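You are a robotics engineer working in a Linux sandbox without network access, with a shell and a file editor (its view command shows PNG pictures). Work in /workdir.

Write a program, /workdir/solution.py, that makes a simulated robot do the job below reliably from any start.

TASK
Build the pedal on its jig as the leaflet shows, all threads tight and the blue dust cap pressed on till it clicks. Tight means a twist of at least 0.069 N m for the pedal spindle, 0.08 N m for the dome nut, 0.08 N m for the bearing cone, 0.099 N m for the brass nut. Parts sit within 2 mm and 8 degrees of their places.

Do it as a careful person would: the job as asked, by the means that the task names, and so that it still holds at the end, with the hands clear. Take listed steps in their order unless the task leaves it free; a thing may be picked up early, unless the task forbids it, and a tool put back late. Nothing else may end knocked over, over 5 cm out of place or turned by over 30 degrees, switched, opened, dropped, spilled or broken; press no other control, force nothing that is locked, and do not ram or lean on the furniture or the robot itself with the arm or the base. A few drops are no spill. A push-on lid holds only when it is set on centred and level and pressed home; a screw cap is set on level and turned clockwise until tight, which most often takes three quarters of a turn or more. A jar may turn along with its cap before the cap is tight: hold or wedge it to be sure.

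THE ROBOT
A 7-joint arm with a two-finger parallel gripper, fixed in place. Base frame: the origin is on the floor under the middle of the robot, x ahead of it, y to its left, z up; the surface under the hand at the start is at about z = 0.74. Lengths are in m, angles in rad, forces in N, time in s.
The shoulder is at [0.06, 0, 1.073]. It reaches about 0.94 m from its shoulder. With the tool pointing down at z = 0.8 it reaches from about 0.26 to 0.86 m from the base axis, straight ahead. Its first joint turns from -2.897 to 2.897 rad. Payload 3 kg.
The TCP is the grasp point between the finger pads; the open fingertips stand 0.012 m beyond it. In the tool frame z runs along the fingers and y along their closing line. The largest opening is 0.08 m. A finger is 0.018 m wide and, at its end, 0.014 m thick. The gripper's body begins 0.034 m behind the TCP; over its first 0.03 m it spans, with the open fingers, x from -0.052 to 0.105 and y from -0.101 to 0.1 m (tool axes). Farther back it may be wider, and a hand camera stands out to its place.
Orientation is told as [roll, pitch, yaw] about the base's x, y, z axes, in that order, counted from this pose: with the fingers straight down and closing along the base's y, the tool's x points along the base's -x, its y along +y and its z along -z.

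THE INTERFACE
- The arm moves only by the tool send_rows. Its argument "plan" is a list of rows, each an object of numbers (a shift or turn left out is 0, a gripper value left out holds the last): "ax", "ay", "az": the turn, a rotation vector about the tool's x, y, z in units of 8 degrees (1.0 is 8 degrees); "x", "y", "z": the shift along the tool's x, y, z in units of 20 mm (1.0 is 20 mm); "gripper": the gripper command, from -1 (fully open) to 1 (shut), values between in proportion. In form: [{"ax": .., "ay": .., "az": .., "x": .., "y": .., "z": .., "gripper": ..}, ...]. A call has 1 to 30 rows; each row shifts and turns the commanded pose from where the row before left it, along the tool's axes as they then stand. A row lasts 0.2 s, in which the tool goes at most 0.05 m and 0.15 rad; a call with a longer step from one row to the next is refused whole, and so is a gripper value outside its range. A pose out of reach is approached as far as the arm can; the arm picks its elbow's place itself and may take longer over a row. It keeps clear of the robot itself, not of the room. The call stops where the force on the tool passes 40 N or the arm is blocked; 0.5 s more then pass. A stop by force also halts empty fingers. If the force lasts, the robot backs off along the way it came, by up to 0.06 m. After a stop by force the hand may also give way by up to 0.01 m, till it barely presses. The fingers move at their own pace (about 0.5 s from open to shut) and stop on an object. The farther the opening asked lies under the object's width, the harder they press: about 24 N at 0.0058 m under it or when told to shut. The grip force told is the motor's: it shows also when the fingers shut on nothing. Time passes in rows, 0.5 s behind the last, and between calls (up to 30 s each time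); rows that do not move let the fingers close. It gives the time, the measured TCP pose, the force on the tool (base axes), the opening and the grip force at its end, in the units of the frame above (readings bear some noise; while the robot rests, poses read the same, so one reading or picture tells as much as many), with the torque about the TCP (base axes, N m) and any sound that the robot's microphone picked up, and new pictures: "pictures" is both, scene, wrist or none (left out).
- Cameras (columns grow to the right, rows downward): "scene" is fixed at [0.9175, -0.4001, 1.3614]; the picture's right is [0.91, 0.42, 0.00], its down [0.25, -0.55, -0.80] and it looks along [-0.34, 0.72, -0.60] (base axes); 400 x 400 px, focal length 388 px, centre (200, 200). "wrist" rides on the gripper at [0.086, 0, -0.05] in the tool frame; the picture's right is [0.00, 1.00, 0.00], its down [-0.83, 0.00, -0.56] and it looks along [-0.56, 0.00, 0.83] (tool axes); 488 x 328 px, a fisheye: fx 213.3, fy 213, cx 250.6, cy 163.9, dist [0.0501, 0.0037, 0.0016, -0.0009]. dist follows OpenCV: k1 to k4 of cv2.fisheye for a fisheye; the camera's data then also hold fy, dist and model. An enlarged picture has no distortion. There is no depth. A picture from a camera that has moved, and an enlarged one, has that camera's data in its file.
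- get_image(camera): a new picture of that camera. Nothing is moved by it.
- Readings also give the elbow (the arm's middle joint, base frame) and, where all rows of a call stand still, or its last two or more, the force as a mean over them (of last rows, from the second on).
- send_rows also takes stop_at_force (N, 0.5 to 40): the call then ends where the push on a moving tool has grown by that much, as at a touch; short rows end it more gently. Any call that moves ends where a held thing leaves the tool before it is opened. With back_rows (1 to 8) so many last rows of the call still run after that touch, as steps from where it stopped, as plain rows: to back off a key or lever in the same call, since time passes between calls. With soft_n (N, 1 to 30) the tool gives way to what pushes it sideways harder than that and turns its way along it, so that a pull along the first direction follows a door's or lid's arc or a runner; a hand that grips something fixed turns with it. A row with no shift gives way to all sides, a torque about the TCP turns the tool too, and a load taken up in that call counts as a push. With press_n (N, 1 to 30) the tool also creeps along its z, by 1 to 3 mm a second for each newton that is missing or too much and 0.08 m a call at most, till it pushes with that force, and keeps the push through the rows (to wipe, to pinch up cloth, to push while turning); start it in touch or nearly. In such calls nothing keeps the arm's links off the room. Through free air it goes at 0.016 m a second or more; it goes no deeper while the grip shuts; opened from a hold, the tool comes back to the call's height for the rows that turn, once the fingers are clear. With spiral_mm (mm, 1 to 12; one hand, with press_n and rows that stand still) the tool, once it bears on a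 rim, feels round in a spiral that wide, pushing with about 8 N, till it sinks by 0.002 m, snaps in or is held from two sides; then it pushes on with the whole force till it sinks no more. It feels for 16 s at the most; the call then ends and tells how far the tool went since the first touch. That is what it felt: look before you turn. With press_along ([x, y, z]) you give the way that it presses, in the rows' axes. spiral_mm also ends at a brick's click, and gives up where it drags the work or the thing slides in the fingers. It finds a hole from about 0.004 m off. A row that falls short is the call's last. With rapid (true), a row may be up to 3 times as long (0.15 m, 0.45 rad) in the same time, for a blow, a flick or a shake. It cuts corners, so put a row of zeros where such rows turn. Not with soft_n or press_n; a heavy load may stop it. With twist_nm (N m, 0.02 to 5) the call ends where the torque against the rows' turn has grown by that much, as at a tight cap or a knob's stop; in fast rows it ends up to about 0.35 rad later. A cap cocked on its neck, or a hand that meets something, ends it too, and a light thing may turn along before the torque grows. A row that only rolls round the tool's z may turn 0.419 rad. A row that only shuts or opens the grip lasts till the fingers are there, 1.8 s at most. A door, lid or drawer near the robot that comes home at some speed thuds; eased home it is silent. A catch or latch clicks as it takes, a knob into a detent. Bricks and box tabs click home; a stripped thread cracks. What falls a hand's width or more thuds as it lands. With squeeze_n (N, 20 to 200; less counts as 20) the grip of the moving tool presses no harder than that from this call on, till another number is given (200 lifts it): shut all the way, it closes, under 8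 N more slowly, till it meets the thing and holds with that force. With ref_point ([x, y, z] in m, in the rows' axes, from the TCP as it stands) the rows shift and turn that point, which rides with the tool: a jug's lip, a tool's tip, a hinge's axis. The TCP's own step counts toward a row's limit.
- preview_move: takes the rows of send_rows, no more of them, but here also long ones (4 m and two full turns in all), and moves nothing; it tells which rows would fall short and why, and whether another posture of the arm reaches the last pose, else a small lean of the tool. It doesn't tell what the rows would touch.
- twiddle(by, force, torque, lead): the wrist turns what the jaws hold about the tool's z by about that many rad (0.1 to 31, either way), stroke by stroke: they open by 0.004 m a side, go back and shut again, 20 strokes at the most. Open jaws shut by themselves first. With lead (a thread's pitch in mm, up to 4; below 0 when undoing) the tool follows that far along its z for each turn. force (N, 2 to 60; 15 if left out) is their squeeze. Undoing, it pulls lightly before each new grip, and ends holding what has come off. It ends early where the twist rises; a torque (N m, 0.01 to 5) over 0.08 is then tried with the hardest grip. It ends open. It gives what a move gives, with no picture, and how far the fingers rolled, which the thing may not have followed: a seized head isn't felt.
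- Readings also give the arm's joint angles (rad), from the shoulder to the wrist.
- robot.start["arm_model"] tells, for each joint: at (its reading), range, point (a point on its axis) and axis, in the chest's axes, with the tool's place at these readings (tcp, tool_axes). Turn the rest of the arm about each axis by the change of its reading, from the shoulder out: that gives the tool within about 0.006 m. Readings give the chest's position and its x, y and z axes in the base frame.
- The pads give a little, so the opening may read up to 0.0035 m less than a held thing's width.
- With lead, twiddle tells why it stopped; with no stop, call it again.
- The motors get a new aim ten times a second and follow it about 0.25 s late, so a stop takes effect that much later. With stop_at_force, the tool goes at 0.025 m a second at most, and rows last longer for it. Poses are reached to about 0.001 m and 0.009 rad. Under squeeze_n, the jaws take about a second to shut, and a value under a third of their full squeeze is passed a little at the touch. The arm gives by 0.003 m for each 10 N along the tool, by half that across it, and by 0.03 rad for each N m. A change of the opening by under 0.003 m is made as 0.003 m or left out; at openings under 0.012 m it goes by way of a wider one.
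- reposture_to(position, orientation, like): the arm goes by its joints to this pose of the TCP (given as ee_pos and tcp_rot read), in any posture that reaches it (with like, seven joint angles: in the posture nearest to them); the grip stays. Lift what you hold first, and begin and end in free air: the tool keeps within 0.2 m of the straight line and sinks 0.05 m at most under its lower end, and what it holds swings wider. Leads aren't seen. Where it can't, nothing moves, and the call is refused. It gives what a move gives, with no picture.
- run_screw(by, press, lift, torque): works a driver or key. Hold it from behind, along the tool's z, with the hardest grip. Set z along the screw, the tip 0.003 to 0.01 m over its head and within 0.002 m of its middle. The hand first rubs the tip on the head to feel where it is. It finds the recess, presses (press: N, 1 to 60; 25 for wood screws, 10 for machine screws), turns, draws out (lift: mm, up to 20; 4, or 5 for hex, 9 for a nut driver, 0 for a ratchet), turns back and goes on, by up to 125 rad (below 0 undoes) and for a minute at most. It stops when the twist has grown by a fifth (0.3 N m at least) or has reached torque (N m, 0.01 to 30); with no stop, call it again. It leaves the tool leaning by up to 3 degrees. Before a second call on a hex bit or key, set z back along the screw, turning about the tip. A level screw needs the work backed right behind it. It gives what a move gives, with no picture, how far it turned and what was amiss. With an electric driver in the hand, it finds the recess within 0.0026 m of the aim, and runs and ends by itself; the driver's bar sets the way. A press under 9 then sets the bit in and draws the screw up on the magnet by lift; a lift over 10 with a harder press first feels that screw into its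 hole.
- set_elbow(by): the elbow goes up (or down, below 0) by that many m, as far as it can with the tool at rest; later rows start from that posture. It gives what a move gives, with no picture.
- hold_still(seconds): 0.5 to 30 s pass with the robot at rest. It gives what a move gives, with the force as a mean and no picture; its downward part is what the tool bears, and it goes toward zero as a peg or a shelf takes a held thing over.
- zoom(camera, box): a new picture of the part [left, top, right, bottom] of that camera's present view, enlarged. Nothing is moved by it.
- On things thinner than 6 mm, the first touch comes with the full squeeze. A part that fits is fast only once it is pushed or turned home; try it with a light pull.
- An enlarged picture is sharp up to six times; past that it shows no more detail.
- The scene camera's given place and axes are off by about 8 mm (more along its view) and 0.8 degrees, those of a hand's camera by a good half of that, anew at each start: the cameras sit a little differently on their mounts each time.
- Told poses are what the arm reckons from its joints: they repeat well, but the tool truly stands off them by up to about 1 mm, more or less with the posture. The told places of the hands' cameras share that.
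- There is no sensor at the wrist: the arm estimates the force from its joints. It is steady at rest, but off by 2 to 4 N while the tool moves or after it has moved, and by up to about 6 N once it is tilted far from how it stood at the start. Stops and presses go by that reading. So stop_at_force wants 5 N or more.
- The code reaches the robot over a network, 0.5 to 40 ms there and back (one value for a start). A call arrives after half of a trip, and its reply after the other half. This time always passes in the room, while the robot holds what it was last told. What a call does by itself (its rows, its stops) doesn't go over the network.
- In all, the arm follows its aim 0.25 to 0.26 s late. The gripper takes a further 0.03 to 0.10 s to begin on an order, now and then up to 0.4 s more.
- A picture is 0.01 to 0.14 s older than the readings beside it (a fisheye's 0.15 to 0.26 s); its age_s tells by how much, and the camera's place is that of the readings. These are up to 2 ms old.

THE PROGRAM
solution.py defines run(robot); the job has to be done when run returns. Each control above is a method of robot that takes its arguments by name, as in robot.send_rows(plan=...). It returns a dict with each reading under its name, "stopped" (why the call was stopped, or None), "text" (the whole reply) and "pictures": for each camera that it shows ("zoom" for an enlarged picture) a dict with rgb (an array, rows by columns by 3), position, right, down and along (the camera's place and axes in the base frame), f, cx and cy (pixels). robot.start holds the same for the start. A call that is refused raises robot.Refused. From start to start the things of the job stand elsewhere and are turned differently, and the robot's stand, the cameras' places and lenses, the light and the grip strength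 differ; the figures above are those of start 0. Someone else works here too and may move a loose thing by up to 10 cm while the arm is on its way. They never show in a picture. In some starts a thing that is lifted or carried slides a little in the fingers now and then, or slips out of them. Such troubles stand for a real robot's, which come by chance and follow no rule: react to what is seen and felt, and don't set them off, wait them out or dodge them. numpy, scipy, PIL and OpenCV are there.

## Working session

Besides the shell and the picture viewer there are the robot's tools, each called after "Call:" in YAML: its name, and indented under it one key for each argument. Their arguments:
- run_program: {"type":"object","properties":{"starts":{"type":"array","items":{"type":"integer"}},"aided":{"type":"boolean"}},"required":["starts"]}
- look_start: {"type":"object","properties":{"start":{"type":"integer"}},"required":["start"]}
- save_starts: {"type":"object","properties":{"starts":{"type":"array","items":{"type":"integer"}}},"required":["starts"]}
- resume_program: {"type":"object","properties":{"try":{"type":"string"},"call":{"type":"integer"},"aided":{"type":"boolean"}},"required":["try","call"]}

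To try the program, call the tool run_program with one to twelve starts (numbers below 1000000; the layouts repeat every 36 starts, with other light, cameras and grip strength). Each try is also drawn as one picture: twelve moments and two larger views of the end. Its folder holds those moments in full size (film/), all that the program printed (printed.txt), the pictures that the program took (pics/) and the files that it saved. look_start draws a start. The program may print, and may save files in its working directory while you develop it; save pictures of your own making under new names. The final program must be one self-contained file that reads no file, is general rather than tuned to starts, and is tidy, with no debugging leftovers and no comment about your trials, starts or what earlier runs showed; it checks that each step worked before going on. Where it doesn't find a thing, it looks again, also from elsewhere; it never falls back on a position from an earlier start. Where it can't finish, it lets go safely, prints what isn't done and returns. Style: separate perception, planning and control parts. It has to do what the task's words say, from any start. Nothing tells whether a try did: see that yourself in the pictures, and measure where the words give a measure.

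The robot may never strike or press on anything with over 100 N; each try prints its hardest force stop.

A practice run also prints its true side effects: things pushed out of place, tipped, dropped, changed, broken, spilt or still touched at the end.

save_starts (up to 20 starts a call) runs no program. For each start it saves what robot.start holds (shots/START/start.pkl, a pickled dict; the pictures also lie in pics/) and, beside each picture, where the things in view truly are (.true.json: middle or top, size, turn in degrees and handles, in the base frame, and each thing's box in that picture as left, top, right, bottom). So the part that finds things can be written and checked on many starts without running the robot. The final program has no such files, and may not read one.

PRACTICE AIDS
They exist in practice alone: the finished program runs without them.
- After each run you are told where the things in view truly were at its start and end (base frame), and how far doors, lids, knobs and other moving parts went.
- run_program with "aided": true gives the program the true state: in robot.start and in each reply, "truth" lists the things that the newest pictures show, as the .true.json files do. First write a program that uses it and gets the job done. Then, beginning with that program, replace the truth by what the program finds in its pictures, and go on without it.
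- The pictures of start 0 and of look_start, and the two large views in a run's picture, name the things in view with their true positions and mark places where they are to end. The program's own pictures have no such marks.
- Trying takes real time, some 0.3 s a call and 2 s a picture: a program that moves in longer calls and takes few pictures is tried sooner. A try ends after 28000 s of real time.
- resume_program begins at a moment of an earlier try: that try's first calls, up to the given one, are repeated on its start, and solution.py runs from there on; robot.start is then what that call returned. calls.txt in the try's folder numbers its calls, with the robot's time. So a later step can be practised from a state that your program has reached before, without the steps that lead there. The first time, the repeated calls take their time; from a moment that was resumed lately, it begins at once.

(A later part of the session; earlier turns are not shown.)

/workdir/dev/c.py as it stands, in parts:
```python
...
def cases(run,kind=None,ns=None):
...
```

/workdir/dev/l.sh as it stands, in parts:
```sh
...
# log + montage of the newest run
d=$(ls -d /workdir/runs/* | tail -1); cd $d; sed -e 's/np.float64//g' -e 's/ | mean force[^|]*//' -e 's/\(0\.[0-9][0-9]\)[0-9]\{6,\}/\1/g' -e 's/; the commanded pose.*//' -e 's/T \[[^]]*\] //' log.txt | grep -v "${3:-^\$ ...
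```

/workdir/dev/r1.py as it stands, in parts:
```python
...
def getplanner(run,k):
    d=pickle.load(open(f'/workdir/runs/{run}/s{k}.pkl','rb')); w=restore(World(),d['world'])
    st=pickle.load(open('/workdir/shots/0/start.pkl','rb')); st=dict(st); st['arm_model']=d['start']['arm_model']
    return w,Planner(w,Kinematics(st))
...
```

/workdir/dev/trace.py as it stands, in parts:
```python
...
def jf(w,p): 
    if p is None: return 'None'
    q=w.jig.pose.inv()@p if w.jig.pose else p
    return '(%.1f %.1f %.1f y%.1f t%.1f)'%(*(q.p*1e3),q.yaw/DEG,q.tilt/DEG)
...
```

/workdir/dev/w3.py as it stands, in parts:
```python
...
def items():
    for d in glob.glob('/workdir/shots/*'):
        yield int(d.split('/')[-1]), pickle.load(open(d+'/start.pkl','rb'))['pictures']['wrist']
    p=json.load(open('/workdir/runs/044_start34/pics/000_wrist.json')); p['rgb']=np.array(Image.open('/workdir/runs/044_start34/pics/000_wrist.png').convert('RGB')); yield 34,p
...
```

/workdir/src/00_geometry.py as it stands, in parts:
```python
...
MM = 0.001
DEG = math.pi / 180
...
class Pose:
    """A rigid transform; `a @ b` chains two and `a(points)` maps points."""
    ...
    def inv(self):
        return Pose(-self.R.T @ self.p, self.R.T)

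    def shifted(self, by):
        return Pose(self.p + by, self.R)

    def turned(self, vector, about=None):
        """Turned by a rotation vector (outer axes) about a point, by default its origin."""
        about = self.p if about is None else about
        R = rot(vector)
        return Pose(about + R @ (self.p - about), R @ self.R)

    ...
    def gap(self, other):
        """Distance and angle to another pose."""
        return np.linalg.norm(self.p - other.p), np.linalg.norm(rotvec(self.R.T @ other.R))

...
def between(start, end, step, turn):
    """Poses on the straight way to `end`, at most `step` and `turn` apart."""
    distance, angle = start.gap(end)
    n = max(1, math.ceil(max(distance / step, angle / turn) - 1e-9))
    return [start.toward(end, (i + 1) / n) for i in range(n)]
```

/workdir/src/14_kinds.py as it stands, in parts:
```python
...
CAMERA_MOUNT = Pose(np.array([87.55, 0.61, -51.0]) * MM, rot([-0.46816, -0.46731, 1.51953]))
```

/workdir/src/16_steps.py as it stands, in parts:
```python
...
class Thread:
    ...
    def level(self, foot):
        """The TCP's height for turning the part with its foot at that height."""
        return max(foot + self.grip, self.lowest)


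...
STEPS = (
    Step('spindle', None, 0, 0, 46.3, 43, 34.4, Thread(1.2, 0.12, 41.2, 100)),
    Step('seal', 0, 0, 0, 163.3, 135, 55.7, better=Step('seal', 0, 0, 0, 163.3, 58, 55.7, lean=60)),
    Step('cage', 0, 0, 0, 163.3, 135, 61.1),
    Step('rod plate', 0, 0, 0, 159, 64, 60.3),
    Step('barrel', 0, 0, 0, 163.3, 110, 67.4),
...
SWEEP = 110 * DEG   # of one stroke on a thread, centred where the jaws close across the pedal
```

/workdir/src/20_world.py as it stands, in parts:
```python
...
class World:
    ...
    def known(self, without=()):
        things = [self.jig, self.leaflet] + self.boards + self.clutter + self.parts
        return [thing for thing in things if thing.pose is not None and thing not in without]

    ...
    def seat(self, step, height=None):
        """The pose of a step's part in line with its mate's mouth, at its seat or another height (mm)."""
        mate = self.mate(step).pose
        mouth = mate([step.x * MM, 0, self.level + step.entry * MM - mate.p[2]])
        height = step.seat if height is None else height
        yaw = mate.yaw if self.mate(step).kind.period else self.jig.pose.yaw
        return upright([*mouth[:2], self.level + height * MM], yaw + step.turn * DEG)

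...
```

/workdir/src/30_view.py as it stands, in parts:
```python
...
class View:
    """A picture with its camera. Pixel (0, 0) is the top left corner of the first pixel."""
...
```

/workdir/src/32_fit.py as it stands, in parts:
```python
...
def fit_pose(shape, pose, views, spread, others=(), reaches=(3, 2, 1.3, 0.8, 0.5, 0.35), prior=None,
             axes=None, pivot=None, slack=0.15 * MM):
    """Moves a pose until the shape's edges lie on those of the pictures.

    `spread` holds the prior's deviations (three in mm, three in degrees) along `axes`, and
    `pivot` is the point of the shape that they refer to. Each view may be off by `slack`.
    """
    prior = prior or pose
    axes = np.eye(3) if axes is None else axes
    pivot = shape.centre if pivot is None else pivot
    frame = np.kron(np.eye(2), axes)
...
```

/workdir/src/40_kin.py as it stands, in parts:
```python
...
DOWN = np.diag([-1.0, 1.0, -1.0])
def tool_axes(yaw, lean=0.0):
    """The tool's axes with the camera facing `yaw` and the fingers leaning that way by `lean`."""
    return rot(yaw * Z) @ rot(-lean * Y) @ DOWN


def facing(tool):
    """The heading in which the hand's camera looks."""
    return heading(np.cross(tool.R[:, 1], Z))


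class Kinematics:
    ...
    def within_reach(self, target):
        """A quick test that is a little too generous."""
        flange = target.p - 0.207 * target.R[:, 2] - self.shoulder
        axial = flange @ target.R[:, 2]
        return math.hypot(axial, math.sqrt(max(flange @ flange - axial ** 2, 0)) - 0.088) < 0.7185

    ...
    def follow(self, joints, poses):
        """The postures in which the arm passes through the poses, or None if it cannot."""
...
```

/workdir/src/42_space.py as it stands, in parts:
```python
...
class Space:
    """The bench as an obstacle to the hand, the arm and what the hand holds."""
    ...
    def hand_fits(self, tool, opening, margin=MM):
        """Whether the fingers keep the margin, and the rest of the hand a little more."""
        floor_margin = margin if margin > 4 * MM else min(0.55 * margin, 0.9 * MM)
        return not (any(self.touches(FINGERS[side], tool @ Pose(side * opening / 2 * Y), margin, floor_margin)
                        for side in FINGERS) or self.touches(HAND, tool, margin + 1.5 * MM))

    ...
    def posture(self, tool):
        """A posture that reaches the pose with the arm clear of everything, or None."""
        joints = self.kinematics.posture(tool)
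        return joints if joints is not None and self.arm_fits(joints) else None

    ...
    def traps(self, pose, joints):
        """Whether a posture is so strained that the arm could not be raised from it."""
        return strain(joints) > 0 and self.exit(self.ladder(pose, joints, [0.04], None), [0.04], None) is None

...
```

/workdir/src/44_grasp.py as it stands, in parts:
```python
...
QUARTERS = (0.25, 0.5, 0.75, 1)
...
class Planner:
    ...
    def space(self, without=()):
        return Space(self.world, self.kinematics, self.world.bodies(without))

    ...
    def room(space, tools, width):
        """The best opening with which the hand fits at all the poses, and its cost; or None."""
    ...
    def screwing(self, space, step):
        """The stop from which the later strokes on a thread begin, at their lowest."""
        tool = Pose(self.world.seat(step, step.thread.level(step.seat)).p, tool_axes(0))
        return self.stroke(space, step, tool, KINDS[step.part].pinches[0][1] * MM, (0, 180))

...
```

```bash
cd /workdir/dev && cat > d5.py <<'EOF'
from r1 import *
import glob
r=[]
for d in glob.glob('/workdir/shots/*'):
    st=pickle.load(open(d+'/start.pkl','rb')); v=View(st['pictures']['wrist'])
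    tool=Pose(st['ee_pos'], Rotation.from_euler('xyz', st['tcp_rot']).as_matrix() @ DOWN); g=(tool.inv()@v.pose).gap(CAMERA_MOUNT)
    r.append((round(g[0]*1e3,1),round(g[1]/DEG,1),int(d.split('/')[-1])))
print(str(sorted(r)[-8:]).replace('np.float64',''))
run='049_start1076'; w,pl=getplanner(run,11); c=next(cases(run,ns=[96])); w=c['w']; pl.world=w; part=c['part']; step=STEPS[11]
sp=pl.space([part]); print(pl.screwing(sp,step))
for p in w.built: print(p.name,jf(w,p.pose))
tool = Pose(w.seat(step, step.thread.level(step.seat)).p, tool_axes(0)); axis=w.seat(step).p
for m in (0,180):
    start = tool.turned((w.jig.pose.yaw + m * DEG + SWEEP / 2 - facing(tool)) * Z, axis)
    ts=[start.turned(-s * SWEEP * Z, axis) for s in (0,)+QUARTERS]
    print(m,pl.kinematics.within_reach(start),pl.room(sp,ts,.011),[[t.name for t in w.known([part]) if not Space(w,pl.kinematics,[(t.shape,t.pose)]).hand_fits(x,.0146,.8*MM)] for x in ts])
    top=start.shifted(.0226*Z); j=sp.posture(top); print(j, pl.kinematics.posture(top))
    if j is not None:
        ps=pl.kinematics.follow(j,between(top,start,.05,1)+ts[1:]); print(ps and ps[-1], sp.traps(top,j))
EOF
OMP_NUM_THREADS=1 python3 d5.py; head -12 ../runs/049_start1066/log.txt | cut -c1-330; sed -n 75,147p ../src/42_space.py; sed -n 18,110p ../src/40_kin.py
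```

```text
[((0.5), (0.1), 1076), ((0.5), (0.2), 1048), ((0.8), (0.1), 1004), ((1.4), (0.1), 1073), ((1.4), (0.1), 1079), ((2.3), (0.1), 1038), ((3.8), (0.0), 1057), ((4.4), (0.1), 1066)]
None
spindle (-0.0 -0.0 34.1 y-0.0 t0.0)
seal (-0.0 0.1 55.7 y-0.1 t0.1)
cage (0.5 0.2 61.1 y0.1 t0.0)
rod plate (0.1 -0.7 60.3 y2.5 t0.0)
barrel (0.7 0.3 67.4 y0.1 t0.1)
block (30.3 1.1 67.2 y2.3 t0.3)
block (-29.8 -2.0 67.2 y-179.2 t0.2)
reflector (46.3 1.4 77.0 y2.9 t2.1)
reflector (-43.1 -2.8 77.0 y-177.9 t0.6)
cup plate (0.0 0.8 137.0 y-1.8 t0.1)
dome nut (29.9 -0.6 139.7 y40.0 t0.1)
0 True None [[], [], ['rod plate'], [], []]
[ 0.489  0.455 -0.     1.844 -0.     0.843  0.316] [ 0.489  0.455 -0.     1.844 -0.     0.843  0.316]
[ 0.947  0.553 -0.504  1.841  0.349  0.836  2.017] False
180 True None [[], [], ['rod plate'], [], []]
[ 0.489  0.455 -0.     1.844 -0.     0.843 -2.825] [ 0.489  0.455 -0.     1.844 -0.     0.843 -2.825]
[ 0.789  0.516 -0.328  1.847  0.22   0.814 -1.045] False
  40  54 cal 6 s0.55 [612.23 314.85 739.27] yaw -45.2 tilt 0.0 [-1.4 -0.7 -9.7 10.8  1.5 -1.7 -0.8  0.7 -0.5  0.3  0. ]
  40  54 survey #1 33.4s rod plate (-152.4 -183.9 -2.1 y-147.2 t0.3); cap (66.1 -108.0 -3.2 y45.2 t0.9); block (-31.0 -122.8 -3.2 y-6.7 t0.2); block (145.4 -108.6 6.7 y-97.6 t0.6); dome nut (84.4 100.4 -4.0 y88.7 t4.1); dome nut (80.4 69.1 -3.7 y91.7 t4.0)
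  40  54 awkward ['dome nut', 'dome nut']
  74  57  look #2 dome nut s0.73 flat (84.1 99.1 -0.0 y86.2 t0.1) moved 4.1 0.3s
  74  57  plan transfer dome nut c0.3 w11 pad[0 8] pick f116 l0 o21 > f136 l0 z0 o21 0.4s
  79  60  conf #3 s0.67 alone 0.68/192 flat (84.2 99.5 -0.7 y-157.5 t0.0) d [ 0.4  0.2 -0.7]
  83  64  align 4 [ 0.4 -0.2 -0.5] 0.1deg
  88  68  took o10.4/11.0 F36 off [-0.  0.  1.]
  94  71  hold #4 s0.76 d [ 1.23 -0.02 -2.44] [ 0.1  0.  -0.4] o10.4
  98  75  hold #5 s0.74 d [ 0.01 -0.    0.03] [ 0.   0.3 -0.3] o10.4
 102  79  align 4 [-0.3  0.2 -1.7] 0.3deg
 104  80  release (-321.1 -79.9 1.4 y-103.2 t0.3)
        return (all(self.hand_fits(tool, opening, margin) for opening in openings)
                and not any(self.touches(load[0], (tool @ load[1]).shifted(-sag * Z), 0.7 * margin) for sag in sags))

    def route(self, start, joints, goal, goal_joints, openings, load):
        """The poses that lead up, those that lead across as low as is safe, and those that lead down to the goal."""
        turn, change = wrap(facing(goal) - facing(start)), goal_joints - joints
        turn += 2 * math.pi * round((change[0] + change[2] - change[6] - turn) / (2 * math.pi))
        unturned = Pose(goal.p, rot(-turn * Z) @ goal.R)
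        distance, angle = start.gap(unturned)
        sweep = np.linalg.norm((goal.p - start.p)[:2]) + 0.12 * (abs(turn) + angle)
        margin = np.clip(0.3 * sweep, MM, 12 * MM)

        def crossing(height, shares):
            rise = np.maximum(height - np.array([start.p[2], goal.p[2]]), 0)
            return [start.toward(unturned, s).turned(s * turn * Z).shifted(rise @ [1 - s, s] * Z) for s in shares]

        for height in np.arange(min(start.p[2], goal.p[2]), max(goal.p[2], start.p[2], self.ceiling) + 0.01, 0.01):
            if all(self.passable(tool, openings, load, margin) for tool in crossing(height, steps(sweep, 0.015))):
                break
        across = crossing(height, steps(max(distance / 0.036, (abs(turn) + angle) / 0.135), 1))
        up = between(start, across[0], 0.03, 1) + across[:1] if height > start.p[2] else []
        return up, across[1:], across[-1:] + descent(across[-1], goal) if height > goal.p[2] else []

    def ladder(self, pose, joints, openings, load):
        """Poses that lead up from one, each with its posture. They go aside where the joints are at their limits."""
        def rung(goal):
            postures = self.kinematics.follow(joints, [goal])
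            return postures and (self.arm_fits(postures[0]) or not self.arm_fits(joints)) and (goal, postures[0])

        def easing():
            asides = [pose.shifted(0.015 * along(angle * DEG)) for angle in range(0, 360, 30)]
            asides += [pose.turned(0.08 * axis) for axis in (X, -X, Y, -Y, Z, -Z)]
            for aside, posture in sorted(filter(None, map(rung, asides)), key=lambda found: strain(found[1])):
                clear = (self.passable(pose.toward(aside, share), openings, load, 3 * MM) for share in (0.5, 1))
                if strain(posture) < strain(joints) - 0.002 and all(clear):
                    return aside, posture
            return None

        yield pose, joints
        while pose.p[2] < self.ceiling and (onward := rung(pose.shifted(0.02 * Z)) or easing()):
            pose, joints = onward
            yield onward

    def free(self, a, b, openings, load):
        """Whether the joints can turn evenly from one posture to another with room to spare."""
        postures = (a + share * (b - a) for share in steps(np.abs(b - a).max(), 0.06))
        return all(self.passable(self.kinematics.chain(posture)[2].shifted(-0.02 * Z), openings, load, 0.025)
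                   and self.arm_fits(posture, -math.inf) for posture in postures)

    def exit(self, rungs, openings, load):
        """The number of a ladder's first rung from which the arm can be raised freely, and to what posture; or None."""
        return next(((i, raised) for i, (_, joints) in enumerate(rungs) for raised in self.kinematics.raised(joints)
                     if self.free(joints, raised, openings, load)), None)

    def traps(self, pose, joints):
        """Whether a posture is so strained that the arm could not be raised from it."""
        return strain(joints) > 0 and self.exit(self.ladder(pose, joints, [0.04], None), [0.04], None) is None

    def swing(self, start, joints, goal, goal_joints, openings, load):
        """Poses that lead up, postures through which the joints then turn freely, and poses that lead down; or None."""
        def way(i, j, *postures):
            return [pose for pose, _ in up[:i + 1]], [*postures, down[j][1]], [pose for pose, _ in down[j::-1]]

        up, down = (list(self.ladder(*end, openings, load)) for end in ((start, joints), (goal, goal_joints)))
        for height in np.arange(max(start.p[2], goal.p[2]), max(start.p[2], goal.p[2], self.ceiling) + 0.02, 0.02):
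            i, j = (np.argmin([abs(pose.p[2] - height) for pose, _ in rungs]) for rungs in (up, down))
            if self.free(up[i][1], down[j][1], openings, load):
                return way(i, j)
        exits = [self.exit(rungs, openings, load) for rungs in (up, down)]
        if None in exits:
            return None
        (i, first), (j, second) = exits
        return way(i, j, first, second) if self.free(first, second, openings, load) else None


class Kinematics:
    def __init__(self, start):
        model = start['arm_model']
        chest = Pose(start['chest position'], np.array(start['chest axes'], float).T)
        self.zero = np.array(model['at'], float)
        self.low, self.high = (np.array(model['range'], float) + [0.06, -0.06]).T
        self.low[3] = max(self.low[3], 0.56)
        self.points = chest(np.array(model['point'], float))
        self.directions = unit(np.array(model['axis'], float)) @ chest.R.T
        self.tool = chest @ Pose(model['tcp'], Rotation.from_matrix(np.array(model['tool_axes']).T).as_matrix())
        self.shoulder = self.points[0]

    def chain(self, joints):
        """Point and direction of each joint's axis, and the tool's pose."""
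        R, p = np.eye(3), np.zeros(3)
        points, axes = np.empty((7, 3)), np.empty((7, 3))
        for i, angle in enumerate(joints - self.zero):
            points[i], axes[i] = R @ self.points[i] + p, R @ self.directions[i]
            R = R @ rot(self.directions[i] * angle)
            p = points[i] - R @ self.points[i]
        return points, axes, Pose(p, R) @ self.tool

    def axes(self, joints):
        return self.chain(joints)[:2]

    def limbs(self, joints):
        """Ends and radii of rods that fill the forearm, the bar along its side and the wrist."""
        points, axes, tool = self.chain(joints)
        wrist, back, side = points[5], -axes[4], axes[5]
        return ((wrist + 0.384 * back, wrist + 0.2 * back, 0.068), (wrist + 0.2 * back, wrist, 0.058),
                (wrist + 0.22 * back + 0.025 * side, wrist + 0.085 * side, 0.06),
                (wrist - 0.01 * side, wrist + 0.085 * side, 0.06), (wrist, tool([0, 0, -0.207]), 0.06))

    def solve(self, target, seed, tidy=0.0, rounds=40):
        """Joint angles near the seed that reach the target, or None. `tidy` pulls the elbow upright."""
        q = np.array(seed, float)
        low, high = np.minimum(self.low, q), np.maximum(self.high, q)
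        for i in range(rounds):
            points, axes, tool = self.chain(q)
            error = np.r_[target.p - tool.p, 0.3 * cv2.Rodrigues(target.R @ tool.R.T)[0].ravel()]
            pull = np.zeros(7)
            pull[2] = -tidy * q[2] if i < 10 else 0
            if error @ error < 1e-8 and abs(pull[2]) < 0.01:
                return q
            J = np.vstack([np.cross(axes, tool.p - points).T, 0.3 * axes.T])
            for _ in range(3):
                inverse = J.T @ np.linalg.inv(J @ J.T + 1e-4 * np.eye(6))
                step = inverse @ (error - J @ pull) + pull
                stuck = ((q <= low) & (step < 0)) | ((q >= high) & (step > 0))
                if not stuck.any():
                    break
                J[:, stuck], pull[stuck] = 0, 0
            q = np.clip(q + step * min(1, 0.5 / max(np.abs(step).max(), 1e-9)), low, high)
        return None

    def within_reach(self, target):
        """A quick test that is a little too generous."""
        flange = target.p - 0.207 * target.R[:, 2] - self.shoulder
        axial = flange @ target.R[:, 2]
        return math.hypot(axial, math.sqrt(max(flange @ flange - axial ** 2, 0)) - 0.088) < 0.7185

    def posture(self, target):
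        """An elbow-up posture for the target, or None."""
        if not self.within_reach(target):
            return None
        wrist = target.p - 0.207 * target.R[:, 2] - self.shoulder
        bearing, span = heading(wrist), np.clip(np.hypot(*wrist[:2]), 0.35, 0.8)
        lift, bend = (np.interp(span, [0.4, 0.6, 0.8], angles) for angles in ([0.1, 0.55, 1.2], [2.5, 1.9, 0.7]))
        roll = wrap(bearing - facing(target) + 0.785) - 0.785
        for swing in (0.0, 0.8, -0.8):
            seed = np.clip([bearing - swing, lift, swing, bend, 0, math.pi - lift - bend, roll], self.low, self.high)
            q = self.solve(target, seed, 0.5 if swing == 0 else 0.0)
            if q is not None:
                return q
        return None

    def raised(self, joints):
        """Postures with the hand upright, high up and rolled alike: at the same bearing and at the first one."""
        places = self.chain(joints)[0][5], self.tool.p
        return [np.array([heading(place - self.shoulder), 0, 0, 1.8, 0, math.pi - 1.8, joints[6]]) for place in places]

    def follow(self, joints, poses):
        """The postures in which the arm passes through the poses, or None if it cannot."""
        postures = []
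        for pose in poses:
            q = self.solve(pose, joints, rounds=12)
            if q is None or np.abs(q - joints).max() > 0.7:
                return None
            postures.append(q)
            joints = q
        return postures
```

```bash
cd /workdir && grep -H " cal " runs/03[389]*/log.txt runs/04*/log.txt | sed 's/runs.//; s/.log.txt.*cal / /; s/\[[^]]*\] yaw[^[]*//' | tr -d '[]' | awk '{print $1,$2,$3,$4,$5,$6,$7,$8,$9}' | sort -k3,3 | awk 'NR<=10 || NR%12==0'; echo; grep -H " cal " runs/03[389]*/log.txt runs/04*/log.txt | sed 's/runs.//; s/.log.txt.*cal / /; s/\[[^]]*\] yaw[^[]*//' | tr -d '[]' | awk '{print $6}' | sort -n | tr '\n' ' '; sed -n 78,99p src/32_fit.py; ls runs/049_start1066/pics | head -60 | tr '\n' ' '; cat runs/049_start1066/pics/000_wrist.json; ls runs/049_start1066 | head -8; python3 - <<'EOF'
import pickle
for s in (1066,1057,1065):
    st=pickle.load(open('/workdir/shots/%d/start.pkl'%s,'rb')); print({k:v for k,v in st.items() if k not in('pictures','arm_model','text','chest axes')}, st['arm_model']['tcp'])
EOF
```

```text
049_start1066 6 s0.55 -1.4 -0.7 -9.7 10.8 1.5 -1.7
041_start23 6 s0.73 0.5 3.6 13. -1.6 -10.5 0.5
039_start221 6 s0.74 -3.6 1.4 4.5 -5.5 4. 2.6
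038_start184 6 s0.75 -1.4 0.6 3.3 -3.3 2.3 2.3
038_start187 6 s0.75 -2.7 0. 6.3 9. 6.4 -4.
049_start292 6 s0.75 -0.9 3.6 -4.5 2.5 -1.5 0.9
039_start216 6 s0.76 5.6 6.5 5.8 0.3 1. -4.7
033_start112 6 s0.77 -0.2 -0.5 13.6 -3.8 4. 0.2
033_start88 6 s0.77 1.5 -0.3 -3.4 10.3 -9.7 -4.2
038_start194 6 s0.77 3.1 2.8 -3.6 1.6 0.4 6.9
040_start252 6 s0.77 -2.2 2.8 16.1 5.1 -0.8 9.1
041_start22 6 s0.79 -2.6 3.4 4. 12. 4.7 1.
039_start223 6 s0.81 -0.4 -0.4 -3.7 -7.3 0.8 2.6
044_start262 6 s0.82 -2.6 0.2 5.1 5.1 5.4 2.2
040_start259 6 s0.83 -0.2 -3.6 7.8 -4.7 4.9 -7.6
041_start27 6 s0.84 2.6 0.4 7.3 2.4 2.5 -10.9

-9.7 -8.5 -8. -5.5 -5.2 -4.9 -4.5 -4.1 -4. -4. -3.7 -3.6 -3.6 -3.6 -3.5 -3.4 -3. -3. -2.8 -2.6 -1.3 -0.8 -0.3 -0.3 -0.2 -0. 0.2 0.4 0.6 0.7 1. 1.4 1.5 1.7 1.8 1.9 1.9 1.9 2.1 2.3 2.6 2.8 3.3 3.5 3.6 3.6 3.7 3.7 4. 4.4 4.5 4.5 4.9 5. 5.1 5.1 5.2 5.4 5.8 5.8 5.8 6.3 6.3 6.3 6.3 7.3 7.8 8.7 9.6 9.8 10.1 10.2 10.6 10.7 10.7 13. 13.6 14.7 15.7 15.9 16.1 17.5 18.1     good, total = np.zeros((2, len(views), 4))
    for i, view in enumerate(views):
        hits, ways = edge_hits(view, shape, pose, others)
        across = ways @ view.pose.R[:, :2] @ [1, 1j]
        bins = np.round((np.angle(across) - np.angle(np.sum(across ** 2)) / 2) * 4 / math.pi).astype(int) % 4
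        good[i], total[i] = np.bincount(bins, hits, 4), np.bincount(bins, minlength=4)
    return np.sum(good / np.sqrt(np.maximum(total, 1))) / max(np.sqrt(total).sum(), 1), total.sum()


class Calibration:
    """How the wrist camera truly sits on the hand, and the offsets of the joints' readings."""

    PRIOR = np.r_[4 * MM, 4 * MM, 6 * MM, [0.6 * DEG] * 3, [0.001] * 5]

    def __init__(self, kinematics):
        self.kinematics = kinematics
        self.values = np.zeros(11)

    @property
    def camera(self):
        return Pose(self.values[:3], rot(self.values[3:6]))

000_scene.json 000_scene.png 000_wrist.json 000_wrist.png 001_scene.json 001_scene.png 004_wrist.json 004_wrist.png 005_zoom.json 005_zoom.png 009_wrist.json 009_wrist.png 010_zoom.json 010_zoom.png 011_zoom.json 011_zoom.png 012_zoom.json 012_zoom.png 013_zoom.json 013_zoom.png 016_wrist.json 016_wrist.png 017_zoom.json 017_zoom.png 018_zoom.json 018_zoom.png 019_zoom.json 019_zoom.png 020_zoom.json 020_zoom.png 021_zoom.json 021_zoom.png 022_zoom.json 022_zoom.png 026_wrist.json 026_wrist.png 027_zoom.json 027_zoom.png 028_zoom.json 028_zoom.png 029_zoom.json 029_zoom.png 030_zoom.json 030_zoom.png 033_zoom.json 033_zoom.png 035_zoom.json 035_zoom.png 036_zoom.json 036_zoom.png 038_zoom.json 038_zoom.png 039_zoom.json 039_zoom.png 043_zoom.json 043_zoom.png 046_zoom.json 046_zoom.png 050_zoom.json 050_zoom.png {"position": [0.3159, 0.0878, 1.141], "right": [0.002, 1.0, 0.0001], "down": [0.8265, -0.0016, 0.5629], "along": [0.5629, -0.001, -0.8265], "f": 213.3, "cx": 250.6, "cy": 163.9, "fy": 213.0, "dist": [0.0501, 0.0037, 0.0016, -0.0009], "model": "fisheye", "age_s": 0.204}calls.txt
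cases.pkl
film
film.png
log.txt
o001_survey.jpg
o002_look_dome_nut.jpg
o003_conf_dome_nut.jpg
{'stopped': None, 'time': 0.0, 'ee_pos': [0.401, 0.087, 1.0936], 'tcp_rot': [0.002, 0.0, -0.002], 'contact_force': [0.0, 0.0, 0.0], 'ft_torque': [0.0, 0.0, 0.0], 'opening': 0.08, 'gripper_force': 0.0, 'joint angles': [0.244, -0.637, 0.005, 2.613, 0.003, 1.166, 0.248], 'elbow': [-0.0578, -0.029, 1.376], 'chest position': [0.0, -0.0, 1.073]} [0.401, 0.0871, 0.0206]
{'stopped': None, 'time': 0.0, 'ee_pos': [0.4325, 0.2202, 1.0712], 'tcp_rot': [0.0, 0.0, -0.002], 'contact_force': [0.0, 0.0, 0.0], 'ft_torque': [0.0, 0.0, 0.0], 'opening': 0.0799, 'gripper_force': 0.1, 'joint angles': [0.503, -0.346, 0.03, 2.438, 0.012, 1.047, 0.525], 'elbow': [0.033, -0.0121, 1.398], 'chest position': [-0.0001, -0.0002, 1.0731]} [0.4324, 0.2202, -0.002]
{'stopped': None, 'time': 0.0, 'ee_pos': [0.1096, 0.5287, 1.026], 'tcp_rot': [0.002, 0.0, 0.002], 'contact_force': [0.0, 0.0, 0.0], 'ft_torque': [0.0, 0.0, 0.0], 'opening': 0.08, 'gripper_force': 0.1, 'joint angles': [1.473, 0.0, 0.005, 2.192, 0.002, 0.948, 1.475], 'elbow': [0.0681, 0.082, 1.389], 'chest position': [-0.0002, -0.0001, 1.0729]} [0.1097, 0.5288, -0.047]
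```

```bash
cd /workdir; ls; wc -l src/*.py
```

```text
__pycache__
data
dev
log.txt
m.png
m2.png
pics
runs
shots
solution.py
src
start0
   110 src/00_geometry.py
   182 src/10_shape.py
   151 src/12_models.py
   119 src/14_kinds.py
    63 src/16_steps.py
   160 src/20_world.py
   176 src/30_view.py
   250 src/32_fit.py
   148 src/34_search.py
   170 src/36_bench.py
   108 src/38_close.py
   110 src/40_kin.py
   147 src/42_space.py
   505 src/44_grasp.py
   144 src/60_arm.py
   107 src/62_hand.py
   207 src/64_scout.py
   320 src/66_build.py
  3177 total
```

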